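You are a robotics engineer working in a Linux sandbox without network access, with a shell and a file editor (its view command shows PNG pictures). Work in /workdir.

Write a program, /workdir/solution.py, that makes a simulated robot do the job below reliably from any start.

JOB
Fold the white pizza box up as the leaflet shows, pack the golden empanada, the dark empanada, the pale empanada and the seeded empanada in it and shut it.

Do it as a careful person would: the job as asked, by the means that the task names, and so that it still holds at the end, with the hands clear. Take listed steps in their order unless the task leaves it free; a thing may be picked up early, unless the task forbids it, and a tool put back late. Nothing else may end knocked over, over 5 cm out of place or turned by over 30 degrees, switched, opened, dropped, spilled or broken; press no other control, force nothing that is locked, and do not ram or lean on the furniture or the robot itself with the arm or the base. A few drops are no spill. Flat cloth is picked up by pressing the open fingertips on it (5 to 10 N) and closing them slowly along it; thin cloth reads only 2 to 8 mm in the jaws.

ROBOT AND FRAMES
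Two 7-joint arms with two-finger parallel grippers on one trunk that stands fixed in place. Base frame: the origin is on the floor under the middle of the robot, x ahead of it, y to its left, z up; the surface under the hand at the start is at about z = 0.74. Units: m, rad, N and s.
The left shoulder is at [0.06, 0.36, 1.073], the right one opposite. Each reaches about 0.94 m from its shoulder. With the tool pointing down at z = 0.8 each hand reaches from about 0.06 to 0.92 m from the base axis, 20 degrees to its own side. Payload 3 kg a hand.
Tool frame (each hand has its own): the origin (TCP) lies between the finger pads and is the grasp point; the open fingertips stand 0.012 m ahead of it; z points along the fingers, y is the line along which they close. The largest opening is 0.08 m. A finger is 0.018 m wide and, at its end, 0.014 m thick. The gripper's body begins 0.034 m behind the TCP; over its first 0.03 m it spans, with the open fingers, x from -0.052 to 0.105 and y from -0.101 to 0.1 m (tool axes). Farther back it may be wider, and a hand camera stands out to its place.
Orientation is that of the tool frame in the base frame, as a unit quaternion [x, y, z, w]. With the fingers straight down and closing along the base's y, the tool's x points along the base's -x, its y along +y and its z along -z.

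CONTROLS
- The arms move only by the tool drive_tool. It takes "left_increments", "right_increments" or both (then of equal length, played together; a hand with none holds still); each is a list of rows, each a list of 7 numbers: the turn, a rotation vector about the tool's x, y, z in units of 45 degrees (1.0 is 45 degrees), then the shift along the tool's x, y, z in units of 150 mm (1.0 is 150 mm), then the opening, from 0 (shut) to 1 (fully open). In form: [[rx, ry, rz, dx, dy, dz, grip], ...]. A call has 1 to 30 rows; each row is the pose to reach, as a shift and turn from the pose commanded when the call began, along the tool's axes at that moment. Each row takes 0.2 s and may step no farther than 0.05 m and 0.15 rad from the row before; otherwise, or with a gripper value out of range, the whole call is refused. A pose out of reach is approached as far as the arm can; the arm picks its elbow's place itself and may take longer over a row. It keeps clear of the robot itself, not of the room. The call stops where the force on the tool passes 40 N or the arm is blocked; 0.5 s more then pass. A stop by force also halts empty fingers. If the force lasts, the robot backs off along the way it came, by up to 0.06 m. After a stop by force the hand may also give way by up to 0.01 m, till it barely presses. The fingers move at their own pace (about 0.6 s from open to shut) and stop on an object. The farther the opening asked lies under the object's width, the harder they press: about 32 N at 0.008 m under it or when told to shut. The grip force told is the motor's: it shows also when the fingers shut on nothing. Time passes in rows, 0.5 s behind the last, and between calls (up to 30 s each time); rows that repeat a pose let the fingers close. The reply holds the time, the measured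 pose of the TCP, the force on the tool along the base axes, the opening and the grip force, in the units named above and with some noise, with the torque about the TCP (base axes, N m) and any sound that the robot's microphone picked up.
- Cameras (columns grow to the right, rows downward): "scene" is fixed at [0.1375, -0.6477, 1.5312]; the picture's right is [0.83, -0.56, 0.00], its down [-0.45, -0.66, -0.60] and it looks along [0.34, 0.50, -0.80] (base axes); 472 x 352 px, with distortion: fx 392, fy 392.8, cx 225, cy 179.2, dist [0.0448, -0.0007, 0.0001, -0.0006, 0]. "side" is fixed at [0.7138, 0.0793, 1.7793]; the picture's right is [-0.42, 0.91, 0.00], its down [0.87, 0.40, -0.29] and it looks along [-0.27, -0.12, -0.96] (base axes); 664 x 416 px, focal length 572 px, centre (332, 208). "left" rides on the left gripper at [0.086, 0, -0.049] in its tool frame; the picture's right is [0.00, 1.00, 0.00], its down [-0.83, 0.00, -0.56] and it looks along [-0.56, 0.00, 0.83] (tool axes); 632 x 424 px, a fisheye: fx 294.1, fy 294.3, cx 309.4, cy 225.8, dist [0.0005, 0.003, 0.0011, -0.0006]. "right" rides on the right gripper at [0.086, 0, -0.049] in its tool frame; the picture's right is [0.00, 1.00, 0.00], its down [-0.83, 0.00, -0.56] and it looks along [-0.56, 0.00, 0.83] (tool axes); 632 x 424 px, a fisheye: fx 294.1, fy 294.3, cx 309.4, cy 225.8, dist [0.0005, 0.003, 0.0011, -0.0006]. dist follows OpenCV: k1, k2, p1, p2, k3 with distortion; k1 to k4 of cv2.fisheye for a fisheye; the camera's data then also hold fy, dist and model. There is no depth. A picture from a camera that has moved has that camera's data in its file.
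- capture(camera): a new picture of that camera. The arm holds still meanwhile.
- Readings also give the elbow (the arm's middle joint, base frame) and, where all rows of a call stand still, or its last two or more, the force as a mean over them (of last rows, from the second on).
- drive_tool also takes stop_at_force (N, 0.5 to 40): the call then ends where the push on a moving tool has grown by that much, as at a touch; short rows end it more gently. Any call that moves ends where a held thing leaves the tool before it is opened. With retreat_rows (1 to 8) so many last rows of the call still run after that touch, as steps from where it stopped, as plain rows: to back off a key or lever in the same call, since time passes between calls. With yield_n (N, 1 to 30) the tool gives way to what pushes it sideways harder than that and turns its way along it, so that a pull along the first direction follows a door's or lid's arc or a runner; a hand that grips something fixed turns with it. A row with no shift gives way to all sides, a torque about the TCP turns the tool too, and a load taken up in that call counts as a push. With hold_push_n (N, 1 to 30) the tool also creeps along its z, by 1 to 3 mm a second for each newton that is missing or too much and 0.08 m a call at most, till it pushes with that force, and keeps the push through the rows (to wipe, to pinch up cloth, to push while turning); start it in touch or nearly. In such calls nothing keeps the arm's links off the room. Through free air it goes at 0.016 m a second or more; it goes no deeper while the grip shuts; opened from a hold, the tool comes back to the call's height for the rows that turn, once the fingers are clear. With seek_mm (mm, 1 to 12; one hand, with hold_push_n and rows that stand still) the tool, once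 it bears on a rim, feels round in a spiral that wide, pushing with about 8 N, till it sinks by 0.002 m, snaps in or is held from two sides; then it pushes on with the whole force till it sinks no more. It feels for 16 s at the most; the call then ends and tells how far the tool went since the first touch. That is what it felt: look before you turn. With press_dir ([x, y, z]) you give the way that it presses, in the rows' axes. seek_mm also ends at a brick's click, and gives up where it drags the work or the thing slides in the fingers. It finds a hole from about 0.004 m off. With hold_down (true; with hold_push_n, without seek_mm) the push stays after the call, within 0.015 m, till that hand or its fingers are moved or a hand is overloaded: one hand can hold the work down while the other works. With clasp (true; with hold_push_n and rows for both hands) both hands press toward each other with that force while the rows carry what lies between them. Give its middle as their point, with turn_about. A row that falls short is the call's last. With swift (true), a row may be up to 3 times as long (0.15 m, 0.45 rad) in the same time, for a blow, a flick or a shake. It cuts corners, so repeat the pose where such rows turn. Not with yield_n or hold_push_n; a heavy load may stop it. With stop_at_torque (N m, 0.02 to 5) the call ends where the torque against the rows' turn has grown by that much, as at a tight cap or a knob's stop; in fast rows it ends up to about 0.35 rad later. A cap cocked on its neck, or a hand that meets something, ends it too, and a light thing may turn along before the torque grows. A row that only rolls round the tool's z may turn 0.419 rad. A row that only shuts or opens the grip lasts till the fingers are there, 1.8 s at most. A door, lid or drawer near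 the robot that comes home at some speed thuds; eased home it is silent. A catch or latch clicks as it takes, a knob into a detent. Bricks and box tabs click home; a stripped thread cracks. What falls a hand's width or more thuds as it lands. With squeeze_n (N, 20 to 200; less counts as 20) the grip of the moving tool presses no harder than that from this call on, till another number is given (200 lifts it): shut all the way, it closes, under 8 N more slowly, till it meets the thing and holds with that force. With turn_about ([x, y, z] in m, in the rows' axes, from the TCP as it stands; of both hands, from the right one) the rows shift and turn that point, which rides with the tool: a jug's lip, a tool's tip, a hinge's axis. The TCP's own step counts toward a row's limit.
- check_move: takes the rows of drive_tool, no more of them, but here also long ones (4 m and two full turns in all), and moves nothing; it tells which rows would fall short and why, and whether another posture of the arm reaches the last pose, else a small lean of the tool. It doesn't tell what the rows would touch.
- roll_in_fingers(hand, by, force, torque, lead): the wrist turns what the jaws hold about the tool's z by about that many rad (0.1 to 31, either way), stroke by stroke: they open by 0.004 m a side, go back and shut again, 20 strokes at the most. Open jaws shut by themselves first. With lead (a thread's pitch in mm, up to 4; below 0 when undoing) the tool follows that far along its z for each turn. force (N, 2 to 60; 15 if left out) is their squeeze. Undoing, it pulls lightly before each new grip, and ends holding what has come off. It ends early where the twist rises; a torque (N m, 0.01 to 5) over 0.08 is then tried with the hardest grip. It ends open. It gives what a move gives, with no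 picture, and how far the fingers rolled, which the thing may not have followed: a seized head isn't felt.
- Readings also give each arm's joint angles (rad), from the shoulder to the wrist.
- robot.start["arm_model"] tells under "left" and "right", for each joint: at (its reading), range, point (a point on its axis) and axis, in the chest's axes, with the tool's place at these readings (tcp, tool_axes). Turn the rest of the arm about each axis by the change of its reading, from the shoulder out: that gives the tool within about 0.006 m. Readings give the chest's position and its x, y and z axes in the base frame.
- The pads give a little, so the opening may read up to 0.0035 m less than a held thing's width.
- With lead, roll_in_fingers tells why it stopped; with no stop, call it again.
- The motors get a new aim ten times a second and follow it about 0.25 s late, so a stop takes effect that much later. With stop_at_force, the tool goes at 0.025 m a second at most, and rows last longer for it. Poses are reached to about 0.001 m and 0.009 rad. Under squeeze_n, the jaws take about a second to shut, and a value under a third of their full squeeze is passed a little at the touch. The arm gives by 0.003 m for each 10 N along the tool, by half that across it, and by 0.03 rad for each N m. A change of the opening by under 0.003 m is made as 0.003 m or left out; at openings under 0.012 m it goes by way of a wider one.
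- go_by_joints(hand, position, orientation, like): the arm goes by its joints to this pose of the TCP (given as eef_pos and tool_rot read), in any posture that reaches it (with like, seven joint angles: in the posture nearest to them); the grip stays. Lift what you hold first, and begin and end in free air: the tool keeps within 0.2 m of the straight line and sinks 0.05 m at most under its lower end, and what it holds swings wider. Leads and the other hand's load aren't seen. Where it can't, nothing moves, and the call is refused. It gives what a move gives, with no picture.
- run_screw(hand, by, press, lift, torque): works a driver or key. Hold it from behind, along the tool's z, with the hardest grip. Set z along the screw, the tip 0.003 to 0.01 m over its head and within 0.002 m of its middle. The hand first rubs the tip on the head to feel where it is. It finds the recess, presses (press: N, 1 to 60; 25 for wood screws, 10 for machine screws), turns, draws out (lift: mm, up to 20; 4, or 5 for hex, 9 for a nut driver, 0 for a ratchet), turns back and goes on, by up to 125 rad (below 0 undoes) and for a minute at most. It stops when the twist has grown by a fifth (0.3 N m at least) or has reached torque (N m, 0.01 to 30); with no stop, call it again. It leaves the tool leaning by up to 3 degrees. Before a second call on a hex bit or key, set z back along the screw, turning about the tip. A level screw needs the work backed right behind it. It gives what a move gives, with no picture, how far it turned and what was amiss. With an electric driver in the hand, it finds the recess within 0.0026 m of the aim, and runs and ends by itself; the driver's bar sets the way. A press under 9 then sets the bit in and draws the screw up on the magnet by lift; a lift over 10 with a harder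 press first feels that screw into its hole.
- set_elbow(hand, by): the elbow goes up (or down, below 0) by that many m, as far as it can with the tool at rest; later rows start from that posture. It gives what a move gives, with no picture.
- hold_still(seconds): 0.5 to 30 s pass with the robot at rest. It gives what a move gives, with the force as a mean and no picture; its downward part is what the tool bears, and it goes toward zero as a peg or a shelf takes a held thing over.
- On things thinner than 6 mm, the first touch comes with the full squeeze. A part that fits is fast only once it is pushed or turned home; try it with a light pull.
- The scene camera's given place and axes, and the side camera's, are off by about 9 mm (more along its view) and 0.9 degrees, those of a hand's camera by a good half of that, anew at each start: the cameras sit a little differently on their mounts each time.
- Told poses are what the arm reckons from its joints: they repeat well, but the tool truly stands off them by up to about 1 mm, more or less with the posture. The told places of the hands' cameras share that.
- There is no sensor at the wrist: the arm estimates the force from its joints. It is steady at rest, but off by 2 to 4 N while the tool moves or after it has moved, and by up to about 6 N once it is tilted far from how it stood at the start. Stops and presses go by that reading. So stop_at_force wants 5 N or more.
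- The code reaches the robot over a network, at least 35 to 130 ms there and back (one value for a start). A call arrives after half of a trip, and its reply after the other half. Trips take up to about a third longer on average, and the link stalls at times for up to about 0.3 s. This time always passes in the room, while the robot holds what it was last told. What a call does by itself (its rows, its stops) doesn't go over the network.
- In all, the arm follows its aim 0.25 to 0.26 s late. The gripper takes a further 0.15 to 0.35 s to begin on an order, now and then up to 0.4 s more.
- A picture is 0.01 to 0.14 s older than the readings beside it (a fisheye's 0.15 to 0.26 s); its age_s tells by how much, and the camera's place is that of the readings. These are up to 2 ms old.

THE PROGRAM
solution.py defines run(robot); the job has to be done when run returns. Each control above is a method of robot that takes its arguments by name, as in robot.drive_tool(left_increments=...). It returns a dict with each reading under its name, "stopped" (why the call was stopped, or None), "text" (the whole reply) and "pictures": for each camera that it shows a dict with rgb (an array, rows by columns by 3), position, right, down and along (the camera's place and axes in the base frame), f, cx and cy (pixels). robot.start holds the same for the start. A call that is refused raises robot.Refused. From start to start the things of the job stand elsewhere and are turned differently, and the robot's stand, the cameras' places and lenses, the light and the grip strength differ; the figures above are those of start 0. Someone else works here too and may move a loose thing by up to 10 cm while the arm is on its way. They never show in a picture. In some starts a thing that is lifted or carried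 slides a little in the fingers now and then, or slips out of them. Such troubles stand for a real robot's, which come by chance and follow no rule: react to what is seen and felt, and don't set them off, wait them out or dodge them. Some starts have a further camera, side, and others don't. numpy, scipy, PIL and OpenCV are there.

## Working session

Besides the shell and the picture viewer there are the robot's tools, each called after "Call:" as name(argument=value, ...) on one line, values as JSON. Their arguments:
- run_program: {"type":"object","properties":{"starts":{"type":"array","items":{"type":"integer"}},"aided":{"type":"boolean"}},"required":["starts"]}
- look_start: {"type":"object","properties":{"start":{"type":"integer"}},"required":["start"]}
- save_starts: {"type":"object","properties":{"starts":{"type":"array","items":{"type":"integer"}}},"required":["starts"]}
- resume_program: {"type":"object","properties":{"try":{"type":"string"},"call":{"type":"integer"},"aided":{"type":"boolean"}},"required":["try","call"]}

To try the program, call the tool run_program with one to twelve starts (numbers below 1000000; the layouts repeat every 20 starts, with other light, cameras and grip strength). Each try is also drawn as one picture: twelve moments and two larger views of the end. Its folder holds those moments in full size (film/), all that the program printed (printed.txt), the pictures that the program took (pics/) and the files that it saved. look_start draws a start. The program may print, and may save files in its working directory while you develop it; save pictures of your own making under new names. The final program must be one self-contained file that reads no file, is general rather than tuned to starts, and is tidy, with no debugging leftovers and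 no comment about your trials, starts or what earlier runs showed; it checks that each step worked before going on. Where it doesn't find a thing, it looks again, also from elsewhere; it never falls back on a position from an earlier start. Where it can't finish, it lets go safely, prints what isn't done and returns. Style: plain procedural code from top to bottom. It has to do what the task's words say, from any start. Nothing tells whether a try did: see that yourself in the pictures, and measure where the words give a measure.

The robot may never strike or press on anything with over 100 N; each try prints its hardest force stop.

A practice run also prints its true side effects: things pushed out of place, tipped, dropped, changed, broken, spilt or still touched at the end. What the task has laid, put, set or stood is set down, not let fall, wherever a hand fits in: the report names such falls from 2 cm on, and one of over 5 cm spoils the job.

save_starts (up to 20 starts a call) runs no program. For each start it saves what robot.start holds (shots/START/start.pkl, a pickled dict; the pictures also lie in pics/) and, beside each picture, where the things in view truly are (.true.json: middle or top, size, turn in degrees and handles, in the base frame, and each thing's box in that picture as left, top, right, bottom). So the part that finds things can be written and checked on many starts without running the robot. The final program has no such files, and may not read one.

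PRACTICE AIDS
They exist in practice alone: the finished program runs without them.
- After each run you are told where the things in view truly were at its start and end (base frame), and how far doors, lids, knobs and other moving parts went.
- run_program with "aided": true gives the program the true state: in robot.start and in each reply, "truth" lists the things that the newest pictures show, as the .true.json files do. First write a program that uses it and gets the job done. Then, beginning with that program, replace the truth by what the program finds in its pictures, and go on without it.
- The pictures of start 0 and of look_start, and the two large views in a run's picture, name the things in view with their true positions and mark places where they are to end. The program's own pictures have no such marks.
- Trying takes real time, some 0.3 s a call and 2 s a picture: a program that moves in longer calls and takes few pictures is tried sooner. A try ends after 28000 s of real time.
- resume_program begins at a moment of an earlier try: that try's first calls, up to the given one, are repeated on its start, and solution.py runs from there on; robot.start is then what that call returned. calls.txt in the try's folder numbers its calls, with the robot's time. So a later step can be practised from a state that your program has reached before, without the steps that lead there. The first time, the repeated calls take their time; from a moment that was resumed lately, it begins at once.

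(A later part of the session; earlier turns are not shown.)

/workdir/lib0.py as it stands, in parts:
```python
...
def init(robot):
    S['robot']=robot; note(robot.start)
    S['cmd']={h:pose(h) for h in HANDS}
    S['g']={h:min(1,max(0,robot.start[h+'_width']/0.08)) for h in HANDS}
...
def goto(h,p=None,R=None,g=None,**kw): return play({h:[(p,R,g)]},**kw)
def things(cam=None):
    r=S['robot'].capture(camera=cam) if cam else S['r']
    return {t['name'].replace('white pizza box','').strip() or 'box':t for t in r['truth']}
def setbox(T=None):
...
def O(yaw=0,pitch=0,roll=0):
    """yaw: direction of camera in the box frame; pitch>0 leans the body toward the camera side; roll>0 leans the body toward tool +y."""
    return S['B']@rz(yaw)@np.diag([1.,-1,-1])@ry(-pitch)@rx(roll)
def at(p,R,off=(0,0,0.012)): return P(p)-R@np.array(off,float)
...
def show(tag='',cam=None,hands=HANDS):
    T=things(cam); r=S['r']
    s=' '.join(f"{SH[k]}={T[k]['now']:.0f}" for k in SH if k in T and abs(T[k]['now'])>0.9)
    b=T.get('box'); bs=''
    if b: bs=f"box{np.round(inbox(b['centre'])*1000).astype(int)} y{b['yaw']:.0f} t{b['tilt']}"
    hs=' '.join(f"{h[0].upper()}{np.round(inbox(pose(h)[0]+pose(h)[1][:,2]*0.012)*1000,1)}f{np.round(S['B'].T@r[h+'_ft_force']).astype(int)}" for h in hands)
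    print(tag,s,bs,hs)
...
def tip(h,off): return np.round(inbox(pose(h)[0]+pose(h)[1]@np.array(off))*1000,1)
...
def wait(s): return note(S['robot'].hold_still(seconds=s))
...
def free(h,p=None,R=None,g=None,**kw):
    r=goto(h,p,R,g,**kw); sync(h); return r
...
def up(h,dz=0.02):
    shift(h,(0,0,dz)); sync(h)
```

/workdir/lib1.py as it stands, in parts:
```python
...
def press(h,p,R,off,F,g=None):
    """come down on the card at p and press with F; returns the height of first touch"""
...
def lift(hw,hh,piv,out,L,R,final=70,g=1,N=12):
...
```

Call:
resume_program(try="025_start18", call=68, aided=true)

```text
start 18: the program ran to its end; ended at 239 s after 53 calls; force stops 0; side effects: none; picture: runs/027_start18/film.png
truly, at the start (base frame, m): white pizza box middle [0.542, -0.082, 0.741], turned 177.0 degrees; golden empanada middle [0.73, 0.349, 0.767], turned -169.0 degrees; white pizza box inside top [0.542, -0.084, 0.743], turned 177.0 degrees; dark empanada middle [0.708, 0.426, 0.767], turned -162.0 degrees; pale empanada middle [0.613, 0.318, 0.767], turned -160.0 degrees; seeded empanada middle [0.594, 0.396, 0.767], turned -167.0 degrees; serving board middle [0.661, 0.375, 0.747], turned 105.0 degrees; white pizza box left side middle [0.669, -0.088, 0.741], turned to 0.0 degrees (shut 90.0, open 0.0); white pizza box back wall middle [0.537, -0.199, 0.741], turned to -0.0 degrees (shut 90.0, open 0.0); white pizza box left back ear middle [0.663, -0.205, 0.741], turned to 0.0 degrees (shut 90.0, open 0.0); white pizza box front wall middle [0.548, 0.035, 0.741], turned to -0.0 degrees (shut 90.0, open 0.0); white pizza box left front ear middle [0.675, 0.029, 0.741], turned to -0.0 degrees (shut 90.0, open 0.0); white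 pizza box wall top middle [0.549, 0.064, 0.741], turned to -0.0 degrees (shut 90.0, open 0.0); white pizza box right side middle [0.415, -0.076, 0.741], turned to 0.0 degrees (shut 90.0, open 0.0); white pizza box right back ear middle [0.41, -0.192, 0.741], turned to 0.0 degrees (shut 90.0, open 0.0); white pizza box inner wall middle [0.551, 0.092, 0.741], turned to -0.0 degrees (shut 90.0, open 0.0)
truly, at the end (base frame, m): white pizza box middle [0.547, -0.083, 0.742], turned 177.0 degrees; golden empanada middle [0.73, 0.349, 0.767], turned -169.0 degrees; white pizza box inside top [0.546, -0.085, 0.743], turned 177.0 degrees; dark empanada middle [0.708, 0.426, 0.767], turned -162.0 degrees; pale empanada middle [0.613, 0.318, 0.767], turned -160.0 degrees; seeded empanada middle [0.594, 0.396, 0.767], turned -167.0 degrees; white pizza box left back ear middle [0.622, -0.177, 0.773], turned to 87.2 degrees (shut 90.0, open 0.0); white pizza box wall top middle [0.555, 0.063, 0.742], turned to 0.3 degrees (shut 90.0, open 0.0); white pizza box front wall middle [0.553, 0.034, 0.742], turned to -0.0 degrees (shut 90.0, open 0.0); white pizza box inner wall middle [0.556, 0.091, 0.742], turned to -0.0 degrees (shut 90.0, open 0.0); white pizza box left side middle [0.654, -0.089, 0.766], turned to 75.1 degrees (shut 90.0, open 0.0); white pizza box left front ear middle [0.631, 0.004, 0.774], turned to 83.3 degrees (shut 90.0, open 0.0); white pizza box right front ear middle [0.474, 0.013, 0.772], turned to 83.3 degrees (shut 90.0, open 0.0); white pizza box back wall middle [0.54, -0.2, 0.742], turned to -0.0 degrees (shut 90.0, open 0.0); white pizza box right back ear middle [0.463, -0.168, 0.772], turned to 87.6 degrees (shut 90.0, open 0.0); white pizza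 box right side middle [0.44, -0.077, 0.767], turned to 78.7 degrees (shut 90.0, open 0.0)
truly, parts that move: white pizza box left side turns from 90 (shut) to 0 (open) degrees: 0 at the start, 0 to 82.5 on the way, 75.1 at the end; white pizza box back wall turns from 90 (shut) to 0 (open) degrees: -0 at the start, -0.2 to 0.1 on the way, -0 at the end; white pizza box left back ear turns from 90 (shut) to 0 (open) degrees: 0 at the start, 0 to 146.9 on the way, 87.2 at the end; white pizza box front wall turns from 90 (shut) to 0 (open) degrees: -0 at the start, -0 to -0 on the way, -0 at the end; white pizza box left front ear turns from 90 (shut) to 0 (open) degrees: -0 at the start, -0 to 141.8 on the way, 83.3 at the end; white pizza box wall top turns from 90 (shut) to 0 (open) degrees: -0 at the start, -0 to 0.3 on the way, 0.3 at the end; white pizza box right side turns from 90 (shut) to 0 (open) degrees: 0 at the start, 0 to 82.4 on the way, 78.7 at the end; white pizza box right back ear turns from 90 (shut) to 0 (open) degrees: 0 at the start, -0.4 to 147.3 on the way, 87.6 at the end
grip RS=82 RF=3 box[0 0 2] y177 t0 L[ 103.8 -128.4   28.6]f[ 0 -1  0]
0.0044
90 RS=82 RF=89 box[0 0 1] y177 t0 L[ 63.4 -88.9  33.6]f[ 1 -1  0]
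145 RS=77 RF=142 box[-1 -1  2] y177 t0 L[ 81.4 -55.1  31.6]f[ 0 -2  0]
rel RS=77 RF=83 box[-1 -1  1] y176 t0 
grip LS=82 box[0 0 2] y176 t0 L[-104.8 -128.    29. ]f[ 0 -1  0]
0.006
90 LS=82 LF=89 RF=83 box[0 0 1] y176 t0 L[-64.4 -87.8  32.4]f[ 0 -3  1]
145 LS=75 LF=142 box[ 1 -1  2] y177 t0 L[-81.5 -55.2  30.6]f[1 0 0]
rel LS=76 LF=83 box[ 1 -1  1] y177 t0 
grip RS=82 LF=83 RF=83 RB=2 box[0 0 2] y177 t0 R[104.5 127.7  27.2]f[-1  1  1]
0.0044
90 RS=82 LF=83 RF=83 RB=90 box[0 0 2] y177 t0 R[64.4 87.6 31.9]f[-2  2  0]
153 LS=76 RS=76 LF=83 RF=83 RB=147 box[0 0 2] y177 t0 R[86.1 51.7 30.1]f[-2  1  2]
rel LS=76 RS=79 LF=83 RF=83 RB=88 box[-1  0  2] y177 t0 
grip LS=82 LF=83 RF=83 LB=2 box[0 0 2] y177 t0 R[-103.8  128.    28. ]f[0 0 0]
0.0044
90 LS=82 LF=83 RF=83 LB=89 RB=88 box[0 0 2] y177 t0 R[-64.5  88.1  32.5]f[-1  2 -1]
153 LS=74 RS=79 LF=83 RF=83 LB=147 RB=88 box[0 0 2] y177 t0 R[-86.5  52.2  29.7]f[ 3 -1  1]
   ! stopped in row 7 (right hand): the held thing left the tool; the commanded pose is now the measured one
rel LS=75 RS=79 LF=83 RF=83 LB=87 RB=88 box[0 0 2] y177 t0 
 LS=75 RS=79 LF=83 RF=83 LB=87 RB=88 box[0 0 2] y177 t0 L[  -2.8 -127.9   85.4]f[ 1 -1  0] R[-72.2  65.4  90.9]f[ 0 -1  1]
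```

```bash
cd /workdir
tail -2 runs/027_start18/calls.txt; cat > exp.py <<'E'
def run(robot):
    init(robot)
    setbox(things('side'))
    up('right',0.05); up('left',0.03)
    RH=O(-90,-50); oh=(-0.009,0,0.012)
    free('right',at((0,0.2,0.15),O(0),oh),O(0),0.4); free('right',at((0,0.12,0.1),RH,oh),RH,0.4)
    press('right',(0,0.086,0.003),RH,oh,24); setbox(); show('hold')
    R=O(0); free('left',at((0,-0.25,0.1),R),R,1)
    lift('left','right',(0,-0.0916),(0,-1),0.1054,R,final=35,N=8)
    show('x',cam='side')
E
cat lib0.py lib1.py exp.py > solution.py
```

```text
120 238.6 s drive_tool
121 238.7 s capture
```

```bash
cd /workdir; sed -i 's/final=35,N=8)/final=35,N=8,g=0)/; s/(0,-0.25,0.1),R),R,1)/(0,-0.25,0.1),R),R,0)/' exp.py; cat >> exp.py <<'E'
    off=(-0.009,0,0.012)
    R=O(-90,10); free('left',at((0,-0.23,0.08),R,off),R); free('left',at((0,-0.215,0.01),R,off))
    for y,z,p in ((-.19,.012,12),(-.175,.02,15),(-.16,.028,20),(-.145,.033,25),(-.13,.035,28),(-.115,.037,30),(-.1,.038,30),(-.09,.038,30)):
        R=O(-90,p); goto('left',at((0,y,z),R,off),R,step=0.006); print(tip('left',off),end=' '); show(hands=('left',))
    wait(8); show(); goto('left',at((0,-.15,.03),R,off),R,step=0.01); show('rel',cam='left')
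E
cat lib0.py lib1.py exp.py > solution.py
```

```text
(no output)
```

Call:
resume_program(try="027_start18", call=121, aided=true)

```text
start 18: the program ran to its end; ended at 297 s after 39 calls; force stops 0; side effects: empanada box is still touched; picture: runs/028_start18/film.png
truly, at the start (base frame, m): white pizza box middle [0.542, -0.082, 0.741], turned 177.0 degrees; golden empanada middle [0.73, 0.349, 0.767], turned -169.0 degrees; white pizza box inside top [0.542, -0.084, 0.743], turned 177.0 degrees; dark empanada middle [0.708, 0.426, 0.767], turned -162.0 degrees; pale empanada middle [0.613, 0.318, 0.767], turned -160.0 degrees; seeded empanada middle [0.594, 0.396, 0.767], turned -167.0 degrees; serving board middle [0.661, 0.375, 0.747], turned 105.0 degrees; white pizza box left side middle [0.669, -0.088, 0.741], turned to 0.0 degrees (shut 90.0, open 0.0); white pizza box back wall middle [0.537, -0.199, 0.741], turned to -0.0 degrees (shut 90.0, open 0.0); white pizza box left back ear middle [0.663, -0.205, 0.741], turned to 0.0 degrees (shut 90.0, open 0.0); white pizza box front wall middle [0.548, 0.035, 0.741], turned to -0.0 degrees (shut 90.0, open 0.0); white pizza box left front ear middle [0.675, 0.029, 0.741], turned to -0.0 degrees (shut 90.0, open 0.0); white pizza box wall top middle [0.549, 0.064, 0.741], turned to -0.0 degrees (shut 90.0, open 0.0); white pizza box right side middle [0.415, -0.076, 0.741], turned to 0.0 degrees (shut 90.0, open 0.0); white pizza box right back ear middle [0.41, -0.192, 0.741], turned to 0.0 degrees (shut 90.0, open 0.0); white pizza box inner wall middle [0.551, 0.092, 0.741], turned to -0.0 degrees (shut 90.0, open 0.0)
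truly, at the end (base frame, m): white pizza box middle [0.546, -0.094, 0.741], turned 177.0 degrees; golden empanada middle [0.73, 0.349, 0.767], turned -169.0 degrees; white pizza box inside top [0.546, -0.096, 0.743], turned 177.0 degrees; dark empanada middle [0.708, 0.426, 0.767], turned -162.0 degrees; pale empanada middle [0.613, 0.318, 0.767], turned -160.0 degrees; seeded empanada middle [0.594, 0.396, 0.767], turned -167.0 degrees; white pizza box inner wall middle [0.557, 0.08, 0.751], turned to -0.3 degrees (shut 90.0, open 0.0); white pizza box wall top middle [0.555, 0.052, 0.748], turned to -0.6 degrees (shut 90.0, open 0.0); white pizza box back wall middle [0.539, -0.211, 0.741], turned to 0.0 degrees (shut 90.0, open 0.0); white pizza box front wall middle [0.553, 0.023, 0.745], turned to 7.0 degrees (shut 90.0, open 0.0); white pizza box left back ear middle [0.621, -0.188, 0.773], turned to 87.1 degrees (shut 90.0, open 0.0); white pizza box right back ear middle [0.463, -0.178, 0.772], turned to 87.5 degrees (shut 90.0, open 0.0); white pizza box right front ear middle [0.474, 0.002, 0.772], turned to 83.1 degrees (shut 90.0, open 0.0); white pizza box left front ear middle [0.631, -0.007, 0.774], turned to 83.2 degrees (shut 90.0, open 0.0); white pizza box left side middle [0.654, -0.1, 0.766], turned to 75.0 degrees (shut 90.0, open 0.0); white pizza box right side middle [0.44, -0.087, 0.767], turned to 78.7 degrees (shut 90.0, open 0.0)
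truly, parts that move: white pizza box left side turns from 90 (shut) to 0 (open) degrees: 0 at the start, 0 to 82.5 on the way, 75 at the end; white pizza box back wall turns from 90 (shut) to 0 (open) degrees: -0 at the start, -0.2 to 0.1 on the way, 0 at the end; white pizza box left back ear turns from 90 (shut) to 0 (open) degrees: 0 at the start, 0 to 146.9 on the way, 87.1 at the end; white pizza box front wall turns from 90 (shut) to 0 (open) degrees: -0 at the start, -0 to 22.8 on the way, 7 at the end; white pizza box left front ear turns from 90 (shut) to 0 (open) degrees: -0 at the start, -0 to 141.8 on the way, 83.2 at the end; white pizza box wall top turns from 90 (shut) to 0 (open) degrees: -0 at the start, -0.6 to 11.8 on the way, -0.6 at the end; white pizza box right side turns from 90 (shut) to 0 (open) degrees: 0 at the start, 0 to 82.4 on the way, 78.7 at the end; white pizza box right back ear turns from 90 (shut) to 0 (open) degrees: 0 at the start, -0.4 to 147.3 on the way, 87.5 at the end
hold LS=75 LF=83 RF=83 LB=87 RB=88 box[0 0 1] y177 t0 L[  -1.8 -127.6  116.1]f[ 0 -2  1] R[-3.2 80.8  9.8]f[ 2 -1 25]
top 3.1 tip [   0.3 -195.     1.6] d 3.9 k 0 pre LS=75 RS=79 LF=83 RF=83 LB=87 RB=88 box[1 3 1] y177 t0 L[   0.4 -209.     1.7]f[ 0 -9  1] R[-3.3 77.5  9.7]f[ 1  1 25]
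30 LS=75 RS=79 LF=83 RF=83 LB=87 RB=88 F=18 T=12 I=10 box[0 3 1] y177 t0 L[  -0.6 -193.5   52.4]f[ 0 -6  0] R[-3.2 77.6  9.6]f[ 1  1 25]
35 LS=75 RS=79 LF=83 RF=83 LB=87 RB=88 F=23 T=12 I=11 box[0 3 1] y177 t0 L[  -0.4 -188.6   60. ]f[-1 -6  1] R[-3.2 77.6  9.6]f[ 1  1 26]
rel LS=75 RS=79 RF=83 LB=87 RB=88 F=6 box[-1  4  1] y177 t0 
x LS=75 RS=79 RF=83 LB=87 RB=88 F=6 box[-1  4  1] y177 t0 L[   0.3 -208.6   80.5]f[0 0 0] R[-3.4 77.6  9.6]f[ 1 -1 23]
[  -1.1 -194.    12.5]  LS=75 RS=79 LF=83 RF=83 LB=87 RB=88 F=6 box[-1  4  1] y177 t0 L[  -1.1 -202.8   10.7]f[  0 -11   1]
[   0.2 -174.2   20.4]  LS=75 RS=79 LF=83 RF=83 LB=87 RB=88 F=7 box[ 0 11  1] y177 t0 L[   0.2 -182.9   18.1]f[ 1 -1  1]
[   0.3 -160.    28.4]  LS=75 RS=79 LF=83 RF=83 LB=87 RB=88 F=7 box[ 0 11  1] y177 t0 L[   0.3 -168.4   25.3]f[ 0 -2  0]
[   0.5 -143.8   32.5]  LS=75 RS=79 LF=83 RF=83 LB=87 RB=88 F=7 box[ 0 11  1] y177 t0 L[   0.5 -151.9   28.7]f[ 0 -1  0]
[   0.2 -129.6   34.4]  LS=75 RS=79 LF=83 RF=83 LB=87 RB=88 F=7 box[ 0 11  1] y177 t0 L[   0.2 -137.6   30.2]f[ 0 -1  1]
[   0.  -114.9   36.6]  LS=75 RS=79 LF=83 RF=83 LB=87 RB=88 F=7 box[ 0 11  1] y177 t0 L[   0.1 -122.7   32.1]f[ 1 -2  1]
[  0.8 -99.5  37.1]  LS=75 RS=79 LF=83 RF=83 LB=87 RB=88 F=7 box[ 0 11  1] y177 t0 L[   0.8 -107.3   32.6]f[-1 -2  1]
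[ -0.1 -90.1  37.9]  LS=75 RS=79 LF=83 RF=83 LB=87 RB=88 F=7 box[ 0 11  1] y177 t0 L[ -0.1 -97.9  33.4]f[ 1 -1  0]
 LS=75 RS=79 LF=83 RF=83 LB=87 RB=88 F=7 box[ 0 11  1] y177 t0 L[  0.3 -97.8  33.5]f[ 0 -1  0] R[-3.2 77.7  9.6]f[ 1 -1 24]
rel LS=75 RS=79 LF=83 RF=83 LB=87 RB=88 F=7 box[ 0 11  1] y177 t0 L[   0.5 -157.5   25.6]f[ 0 -1  1] R[-3.3 77.6  9.6]f[ 1 -1 24]
```

```bash
cd /workdir
sed -i 's/final=35,N=8,g=0)/final=70,N=8,g=0)/' exp.py; python3 - <<'E'
s=open('/workdir/exp.py').read()
s=s.replace("free('left',at((0,-0.215,0.01),R,off))","free('left',at((0,-0.205,0.02),R,off))").replace("((-.19,.012,12),(-.175,.02,15),(-.16,.028,20),","((-.19,.02,12),(-.175,.024,15),(-.16,.028,20),")
open('/workdir/exp.py','w').write(s)
E
cat lib0.py lib1.py exp.py > solution.py; tail -12 exp.py
```

```text
    up('right',0.05); up('left',0.03)
    RH=O(-90,-50); oh=(-0.009,0,0.012)
    free('right',at((0,0.2,0.15),O(0),oh),O(0),0.4); free('right',at((0,0.12,0.1),RH,oh),RH,0.4)
    press('right',(0,0.086,0.003),RH,oh,24); setbox(); show('hold')
    R=O(0); free('left',at((0,-0.25,0.1),R),R,0)
    lift('left','right',(0,-0.0916),(0,-1),0.1054,R,final=70,N=8,g=0)
    show('x',cam='side')
    off=(-0.009,0,0.012)
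    R=O(-90,10); free('left',at((0,-0.23,0.08),R,off),R); free('left',at((0,-0.205,0.02),R,off))
    for y,z,p in ((-.19,.02,12),(-.175,.024,15),(-.16,.028,20),(-.145,.033,25),(-.13,.035,28),(-.115,.037,30),(-.1,.038,30),(-.09,.038,30)):
        R=O(-90,p); goto('left',at((0,y,z),R,off),R,step=0.006); print(tip('left',off),end=' '); show(hands=('left',))
    wait(8); show(); goto('left',at((0,-.15,.03),R,off),R,step=0.01); show('rel',cam='left')
```

Call:
resume_program(try="027_start18", call=121, aided=true)

```text
start 18: the program ran to its end; ended at 297 s after 38 calls; force stops 0; side effects: empanada box is still touched; empanada box right back ear is still touched; empanada box left back ear is still touched; picture: runs/029_start18/film.png
truly, at the start (base frame, m): white pizza box middle [0.542, -0.082, 0.741], turned 177.0 degrees; golden empanada middle [0.73, 0.349, 0.767], turned -169.0 degrees; white pizza box inside top [0.542, -0.084, 0.743], turned 177.0 degrees; dark empanada middle [0.708, 0.426, 0.767], turned -162.0 degrees; pale empanada middle [0.613, 0.318, 0.767], turned -160.0 degrees; seeded empanada middle [0.594, 0.396, 0.767], turned -167.0 degrees; serving board middle [0.661, 0.375, 0.747], turned 105.0 degrees; white pizza box left side middle [0.669, -0.088, 0.741], turned to 0.0 degrees (shut 90.0, open 0.0); white pizza box back wall middle [0.537, -0.199, 0.741], turned to -0.0 degrees (shut 90.0, open 0.0); white pizza box left back ear middle [0.663, -0.205, 0.741], turned to 0.0 degrees (shut 90.0, open 0.0); white pizza box front wall middle [0.548, 0.035, 0.741], turned to -0.0 degrees (shut 90.0, open 0.0); white pizza box left front ear middle [0.675, 0.029, 0.741], turned to -0.0 degrees (shut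 90.0, open 0.0); white pizza box wall top middle [0.549, 0.064, 0.741], turned to -0.0 degrees (shut 90.0, open 0.0); white pizza box right side middle [0.415, -0.076, 0.741], turned to 0.0 degrees (shut 90.0, open 0.0); white pizza box right back ear middle [0.41, -0.192, 0.741], turned to 0.0 degrees (shut 90.0, open 0.0); white pizza box inner wall middle [0.551, 0.092, 0.741], turned to -0.0 degrees (shut 90.0, open 0.0)
truly, at the end (base frame, m): white pizza box middle [0.546, -0.127, 0.741], turned 177.0 degrees; golden empanada middle [0.73, 0.349, 0.767], turned -169.0 degrees; white pizza box inside top [0.546, -0.128, 0.743], turned 177.0 degrees; dark empanada middle [0.708, 0.426, 0.767], turned -162.0 degrees; pale empanada middle [0.613, 0.318, 0.767], turned -160.0 degrees; seeded empanada middle [0.594, 0.396, 0.767], turned -167.0 degrees; white pizza box inner wall middle [0.556, 0.036, 0.783], turned to 1.4 degrees (shut 90.0, open 0.0); white pizza box wall top middle [0.554, 0.012, 0.768], turned to 2.6 degrees (shut 90.0, open 0.0); white pizza box back wall middle [0.539, -0.244, 0.741], turned to 0.0 degrees (shut 90.0, open 0.0); white pizza box front wall middle [0.553, -0.013, 0.754], turned to 29.0 degrees (shut 90.0, open 0.0); white pizza box left back ear middle [0.635, -0.199, 0.772], turned to 140.1 degrees (shut 90.0, open 0.0); white pizza box right back ear middle [0.451, -0.187, 0.771], turned to 139.9 degrees (shut 90.0, open 0.0); white pizza box left side middle [0.656, -0.133, 0.766], turned to 69.8 degrees (shut 90.0, open 0.0); white pizza box right side middle [0.437, -0.12, 0.766], turned to 72.8 degrees (shut 90.0, open 0.0); white pizza box right front ear middle [0.47, -0.03, 0.774], turned to 82.8 degrees (shut 90.0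, open 0.0); white pizza box left front ear middle [0.634, -0.04, 0.775], turned to 82.9 degrees (shut 90.0, open 0.0)
truly, parts that move: white pizza box left side turns from 90 (shut) to 0 (open) degrees: 0 at the start, 0 to 75.1 on the way, 69.8 at the end; white pizza box back wall turns from 90 (shut) to 0 (open) degrees: -0 at the start, -0 to -0 on the way, 0 at the end; white pizza box left back ear turns from 90 (shut) to 0 (open) degrees: 0 at the start, 0 to 141 on the way, 140.1 at the end; white pizza box front wall turns from 90 (shut) to 0 (open) degrees: -0 at the start, -0 to 57.2 on the way, 29 at the end; white pizza box left front ear turns from 90 (shut) to 0 (open) degrees: -0 at the start, -0 to 83.3 on the way, 82.9 at the end; white pizza box wall top turns from 90 (shut) to 0 (open) degrees: -0 at the start, -0.2 to 15.4 on the way, 2.6 at the end; white pizza box right side turns from 90 (shut) to 0 (open) degrees: 0 at the start, 0 to 78.7 on the way, 72.8 at the end; white pizza box right back ear turns from 90 (shut) to 0 (open) degrees: 0 at the start, 0 to 140.9 on the way, 139.9 at the end
hold LS=75 LF=83 RF=83 LB=87 RB=88 box[0 0 1] y177 t0 L[  -2.  -127.7  116.2]f[ 0 -2  1] R[-3.3 80.5  9.8]f[ 2 -1 25]
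top 3.3 tip [  -0.  -195.6    2.3] d 4.5 k 0 pre LS=75 RS=79 LF=83 RF=83 LB=87 RB=88 box[1 2 1] y177 t0 L[  -0.  -209.6    2.4]f[  0 -10   2] R[-2.4 77.5  9.6]f[ 2  2 23]
30 LS=75 RS=79 LF=83 RF=83 LB=87 RB=88 F=18 T=12 I=10 box[0 3 1] y177 t0 L[  -0.5 -193.6   52.6]f[ 0 -6  0] R[-2.8 77.   9.6]f[ 2  1 24]
70 LS=75 RS=79 LF=83 RF=83 LB=87 RB=88 F=57 T=12 I=12 box[0 3 1] y177 t0 L[  -0.5 -140.    98.7]f[-1 -5  3] R[-2.8 77.   9.6]f[ 2  1 24]
rel LS=75 RS=79 LF=83 LB=87 RB=88 F=27 box[1 3 1] y177 t0 
x LS=75 RS=79 LF=83 LB=87 RB=88 F=27 box[1 3 1] y177 t0 L[  -0.5 -174.7  135.2]f[1 0 0] R[-2.8 76.8  9.7]f[ 2 -2 24]
[   0.8 -190.1   20.4]  LS=75 RS=79 LF=83 RF=83 LB=87 RB=88 F=27 box[1 3 1] y177 t0 L[   0.8 -198.9   18.5]f[ 1 -1  0]
[   0.2 -175.3   24.5]  LS=75 RS=79 LF=83 RF=83 LB=87 RB=88 F=30 box[1 3 1] y177 t0 L[   0.2 -184.    22.1]f[-1 -4  1]
[   0.7 -159.8   28.5]  LS=75 RS=79 LF=83 RF=83 LB=87 RB=88 F=38 T=2 I=1 box[0 3 1] y177 t0 L[   0.7 -168.3   25.4]f[ 0 -2  1]
[  -0.4 -148.    36.4]  LS=75 RS=79 LF=83 RF=83 LB=87 RB=88 F=40 T=5 I=5 box[0 3 1] y177 t0 L[  -0.4 -156.1   32.6]f[  3 -11   9]
[  -1.6 -134.4   40. ]  LS=75 RS=79 LF=83 RF=83 LB=87 RB=87 F=34 T=15 I=14 box[-1  8  1] y176 t0 L[  -1.6 -142.3   35.7]f[  1 -15  13]
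[  -1.6 -120.3   42.5]  LS=75 RS=78 LF=83 RF=83 LB=103 RB=100 F=38 T=13 I=11 box[ 0 20  1] y176 t0 L[  -1.6 -128.1   38. ]f[  1 -16  13]
[  -2.1 -105.7   44.4]  LS=75 RS=77 LF=83 RF=83 LB=130 RB=129 F=40 T=12 I=9 box[-1 33  1] y176 t0 L[  -2.1 -113.5   39.9]f[  2 -17  15]
[ -1.8 -95.6  44.7]  LS=71 RS=74 LF=83 RF=83 LB=141 RB=140 F=41 T=12 I=9 box[-2 43  1] y176 t0 L[  -1.8 -103.4   40.2]f[  1 -17  17]
 LS=71 RS=74 LF=83 RF=83 LB=141 RB=141 F=41 T=12 I=9 box[-2 44  1] y177 t0 L[  -1.8 -102.8   40. ]f[  1 -16  16] R[-3.  78.1  9.6]f[ 1  0 23]
rel LS=70 RS=73 LF=83 RF=83 LB=140 RB=140 F=29 T=3 I=1 box[-2 44  1] y177 t0 L[   0.9 -157.    25.4]f[0 0 1] R[-3.1 78.   9.6]f[ 1  0 23]
```

```bash
cd /workdir && cat lib0.py && cat lib1.py && cat exp.py
```

```text
import numpy as np, cv2, pickle
from scipy.spatial.transform import Rotation as Rot
np.set_printoptions(precision=4,suppress=True,linewidth=200)
S={}
HANDS=('left','right')
def note(r):
    S['r']=r
    return r
def pose(h):
    r=S['r']; return np.array(r[h+'_eef_pos']),Rot.from_quat(r[h+'_tool_rot']).as_matrix()
def init(robot):
    S['robot']=robot; note(robot.start)
    S['cmd']={h:pose(h) for h in HANDS}
    S['g']={h:min(1,max(0,robot.start[h+'_width']/0.08)) for h in HANDS}
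def frame(z,x):
    z=np.array(z,float); z/=np.linalg.norm(z); x=np.array(x,float); x-=z*(x@z); x/=np.linalg.norm(x)
    return np.c_[x,np.cross(z,x),z]
def rz(d): return Rot.from_euler('z',d,degrees=True).as_matrix()
def rx(d): return Rot.from_euler('x',d,degrees=True).as_matrix()
def ry(d): return Rot.from_euler('y',d,degrees=True).as_matrix()
def play(paths,step=0.04,**kw):
    """paths: hand -> list of (p,R,g) in base frame, same length."""
    dense={h:[] for h in paths}
    cur={h:S['cmd'][h]+(S['g'][h],) for h in paths}
    for i in range(len(next(iter(paths.values())))):
        n=1; tg={}
        for h in paths:
            p,R,g=paths[h][i]; p0,R0,g0=cur[h]
            p=p0 if p is None else np.array(p,float); R=R0 if R is None else R; g=g0 if g is None else g
            tg[h]=(p,R,g)
            n=max(n,np.ceil(np.linalg.norm(p-p0)/step-1e-6),np.ceil(Rot.from_matrix(R0.T@R).magnitude()/0.14))
        for h in paths:
            p,R,g=tg[h]; p0,R0,g0=cur[h]; rv=Rot.from_matrix(R0.T@R).as_rotvec()
            for k in range(1,int(n)+1):
                dense[h].append((p0+(p-p0)*k/n,R0@Rot.from_rotvec(rv*k/n).as_matrix(),g))
            cur[h]=tg[h]
    N=len(next(iter(dense.values())))
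    for a in range(0,N,30):
        args={}
        for h in paths:
            p0,R0=S['cmd'][h]
            args[h+'_increments']=[[float(v) for v in list(Rot.from_matrix(R0.T@R).as_rotvec()/(np.pi/4))+list(R0.T@(p-p0)/0.15)+[g]] for p,R,g in dense[h][a:a+30]]
        r=note(S['robot'].drive_tool(**args,**kw))
        for h in paths:
            p,R,g=dense[h][a:a+30][-1]
            S['g'][h]=g
            S['cmd'][h]=(p,R) if not (r['stopped'] or 'out of reach' in r['text'] or 'hold_push_n' in kw or 'yield_n' in kw) else pose(h)
        extra=[l for l in r['text'].split('\n') if not l.startswith(('time','left_','right_','chest','left joints','right joints','stops so far'))]
        if extra: print('   !',' '.join(extra).replace('out of reach, approached as far as the arm can','OOR')[:170])
        if r['stopped']: break
    return r
def goto(h,p=None,R=None,g=None,**kw): return play({h:[(p,R,g)]},**kw)
def things(cam=None):
    r=S['robot'].capture(camera=cam) if cam else S['r']
    return {t['name'].replace('white pizza box','').strip() or 'box':t for t in r['truth']}
def setbox(T=None):
    T=T or things()
    b=T['box']; a=np.radians(b['yaw']); c=np.array(b['centre'][:2])
    M={'front wall':(0,-.0916),'right side':(.1015,0),'left side':(-.1015,0),'back wall':(0,.0916)}
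    A=[(0,0)]+[M[k] for k in M if k in T]; Q=[c]+[T[k]['pivot'][:2] for k in M if k in T]
    A=np.array(A,float);Q=np.array(Q); A0=A-A.mean(0);Q0=Q-Q.mean(0)
    if len(A)>=4: a=np.arctan2((A0[:,0]*Q0[:,1]-A0[:,1]*Q0[:,0]).sum(),(A0*Q0).sum())
    B=rz(np.degrees(a)); c=Q.mean(0)-B[:2,:2]@A.mean(0)
    S['B']=B; S['c']=np.r_[c,0.74]
def P(x,y=None,z=None):
    return S['c']+S['B']@np.array(x if y is None else [x,y,z],float)
def inbox(p): return S['B'].T@(np.array(p)-S['c'])
def O(yaw=0,pitch=0,roll=0):
    """yaw: direction of camera in the box frame; pitch>0 leans the body toward the camera side; roll>0 leans the body toward tool +y."""
    return S['B']@rz(yaw)@np.diag([1.,-1,-1])@ry(-pitch)@rx(roll)
def at(p,R,off=(0,0,0.012)): return P(p)-R@np.array(off,float)
SH={'left side':'LS','right side':'RS','left front ear':'LF','right front ear':'RF','left back ear':'LB','right back ear':'RB','front wall':'F','wall top':'T','inner wall':'I','back wall':'Bk','lid':'Lid','left lid wing':'LW','right lid wing':'RW','lid flap':'Fl'}
def show(tag='',cam=None,hands=HANDS):
    T=things(cam); r=S['r']
    s=' '.join(f"{SH[k]}={T[k]['now']:.0f}" for k in SH if k in T and abs(T[k]['now'])>0.9)
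    b=T.get('box'); bs=''
    if b: bs=f"box{np.round(inbox(b['centre'])*1000).astype(int)} y{b['yaw']:.0f} t{b['tilt']}"
    hs=' '.join(f"{h[0].upper()}{np.round(inbox(pose(h)[0]+pose(h)[1][:,2]*0.012)*1000,1)}f{np.round(S['B'].T@r[h+'_ft_force']).astype(int)}" for h in hands)
    print(tag,s,bs,hs)
def settle(h,p,R,off,tol=0.0002):
    goto(h,at(p,R,off),R,step=0.004)
    for k in range(3):
        e=at(p,R,off)+R@np.array(off)-(pose(h)[0]+pose(h)[1]@np.array(off))
        if abs(e[2])<tol: break
        goto(h,S['cmd'][h][0]+[0,0,e[2]])
def tip(h,off): return np.round(inbox(pose(h)[0]+pose(h)[1]@np.array(off))*1000,1)
def shift(h,d,**kw): return goto(h,S['cmd'][h][0]+S['B']@np.array(d,float),**kw)
def wait(s): return note(S['robot'].hold_still(seconds=s))
def sync(h):
    p,R=pose(h)
    if np.linalg.norm(p-S['cmd'][h][0])>0.0016 or Rot.from_matrix(R.T@S['cmd'][h][1]).magnitude()>0.015: S['cmd'][h]=(p,R)
def free(h,p=None,R=None,g=None,**kw):
    r=goto(h,p,R,g,**kw); sync(h); return r
def hold(h,p,R,off,F=18,g=None,z=0.003):
    free(h,at((p[0],p[1],z+0.004),R,off),R,g)
    f0=S['r'][h+'_ft_force'][2]
    goto(h,at((p[0],p[1],z-0.8*F/2800),R,off),step=0.003)
    for k in range(3):
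        e=F-(S['r'][h+'_ft_force'][2]-f0)
        if abs(e)<3: break
        shift(h,(0,0,-e/3500))
def up(h,dz=0.02):
    shift(h,(0,0,dz)); sync(h)
Z=np.array([0,0,1.])
def force(h): return S['B'].T@np.array(S['r'][h+'_ft_force'])
def point(h,off): return inbox(pose(h)[0]+pose(h)[1]@np.array(off))
def press(h,p,R,off,F,g=None):
    """come down on the card at p and press with F; returns the height of first touch"""
    free(h,at(np.array(p)+Z*0.03,R,off),R,g)
    free(h,at(np.array(p)+Z*0.005,R,off),R)
    f0=force(h)[2]; shift(h,(0,0,-0.005-0.7*F/2700),step=0.003)
    for k in range(4):
        e=F-(force(h)[2]-f0)
        if e<0.15*F: break
        shift(h,(0,0,-min(e/2700,0.004)))
    return point(h,off)[2]
def level(h,p,R,off):
    goto(h,at(p,R,off),R,step=0.004)
    for k in range(3):
        e=p[2]-point(h,off)[2]
        if abs(e)<0.00025: break
        shift(h,(0,0,e))
def lift(hw,hh,piv,out,L,R,final=70,g=1,N=12):
    out=np.array(out+(0,),float); piv=np.array(piv+(0,),float)
    e=np.sign(-(S['B']@out)@R[:,1]); R=R@rx((2 if g else 0)*e); off=(0,e*(0.014+0.04*g),0.012)
    top=press(hw,piv+out*(L-0.012)+Z*0.003,R,off,8,g)
    free(hw,at(piv+out*(L-0.012)+Z*(top+0.004),R,off)); free(hw,at(piv+out*(L+0.005)+Z*(top+0.004),R,off))
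    level(hw,piv+out*(L+0.005)+Z*(top-0.0016),R,off)
    f0=force(hw)@out
    play({hw:[(S['cmd'][hw][0]-S['B']@out*0.011,None,None)],hh:[(S['cmd'][hh][0]+S['B']@out*0.003,None,None)]},step=0.004)
    for k in range(4):
        f=force(hw)@out-f0
        if f>N-1.5: break
        shift(hw,-out*min(0.004,(N-f)/1200))
    c=point(hw,off); cmd=S['cmd'][hw][0]; d=(inbox(pose(hw)[0])-inbox(cmd))@out
    print('top',round(top*1000,1),'tip',tip(hw,off),'d',round(d*1000,1),'k',k,end=' '); show('pre')
    for a,b in ((0,30),(30,final)):
        play({hw:[(cmd+S['B']@((L-d)*(out*(np.cos(t)-1)+Z*np.sin(t))),None,None) for t in np.radians(np.arange(a+5,b+1,5))]}); show(str(b))
    wait(3)
    play({hw:[(cmd+S['B']@(out*((L+0.004)*np.cos(t)-L+d)+Z*(L+0.004)*np.sin(t)),None,None) for t in np.radians([final-10,final-20])]})
    up(hw,0.05); show('rel',hands=())
def push(hw,piv,out,L,R,rest,final,g=1,pad=True):
    out=np.array(out+(0,),float); piv=np.array(piv+(0.0015,),float)
    e=np.sign(-(S['B']@out)@R[:,1]); off=(0,-e*0.04*g if pad else e*(0.014+0.04*g),0.012)
    def pt(t):
        a=np.radians(t); h=0.012*np.clip((100-t)/40,0,1); r=L-0.012+h
        return piv+out*(r*np.cos(a)+0.0015*np.sin(a))+Z*(r*np.sin(a)-0.0015*np.cos(a)-h)
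    free(hw,at(pt(rest)+out*0.012+Z*0.06,R,off),R,g); free(hw,at(pt(rest)+out*0.012,R,off))
    for a,b in ((rest-10,70),(70,100),(100,final)):
        play({hw:[(at(pt(t),R,off),None,None) for t in np.linspace(a,b,5)[1:]]}); show(str(b))
    wait(8); show('held')
    play({hw:[(at(pt(t),R,off),None,None) for t in np.arange(final-10,0.6*final-20,-10)]})
    up(hw,0.06); show('rel',hands=())
def park(h):
    up(h,0.1); s=1 if h=='left' else -1
    R=rz(180)@np.diag([1.,-1,-1]); free(h,[0.45,0.3*s-0.05,0.98],R)
def ear(hw,s,t,flip,final,r=0.04,wall=84):
    a=np.array([s*np.cos(np.radians(wall)),0,np.sin(np.radians(wall))]); hinge=np.array([s*0.1015,t*0.088,0.0015])+a*0.027; d=np.array([0,t,0.])
    def ps(x,dz=0):
        Q=Rot.from_rotvec(a*s*t*np.radians(x)).as_matrix(); R=S['B']@Q@frame(-a,d*flip)
        return at(hinge+Q@d*r+Z*dz,R),R,None
    free(hw,*ps(0,0.05)[:2],0.5); free(hw,*ps(0)[:2]); goto(hw,g=0.005/0.08); show('grip',hands=(hw,)); print(S['r'][hw+'_width'])
    for a0,b in ((0,90),(90,final)):
        play({hw:[ps(x) for x in np.linspace(a0,b,13)[1:]]}); show(str(b),hands=(hw,))
    wait(8)
    play({hw:[ps(x) for x in np.linspace(final,0.6*final-5,8)[1:]]}); goto(hw,g=0.25)
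    up(hw,0.06); show('rel',hands=())
def run(robot):
    init(robot)
    setbox(things('side'))
    up('right',0.05); up('left',0.03)
    RH=O(-90,-50); oh=(-0.009,0,0.012)
    free('right',at((0,0.2,0.15),O(0),oh),O(0),0.4); free('right',at((0,0.12,0.1),RH,oh),RH,0.4)
    press('right',(0,0.086,0.003),RH,oh,24); setbox(); show('hold')
    R=O(0); free('left',at((0,-0.25,0.1),R),R,0)
    lift('left','right',(0,-0.0916),(0,-1),0.1054,R,final=70,N=8,g=0)
    show('x',cam='side')
    off=(-0.009,0,0.012)
    R=O(-90,10); free('left',at((0,-0.23,0.08),R,off),R); free('left',at((0,-0.205,0.02),R,off))
    for y,z,p in ((-.19,.02,12),(-.175,.024,15),(-.16,.028,20),(-.145,.033,25),(-.13,.035,28),(-.115,.037,30),(-.1,.038,30),(-.09,.038,30)):
        R=O(-90,p); goto('left',at((0,y,z),R,off),R,step=0.006); print(tip('left',off),end=' '); show(hands=('left',))
    wait(8); show(); goto('left',at((0,-.15,.03),R,off),R,step=0.01); show('rel',cam='left')
```

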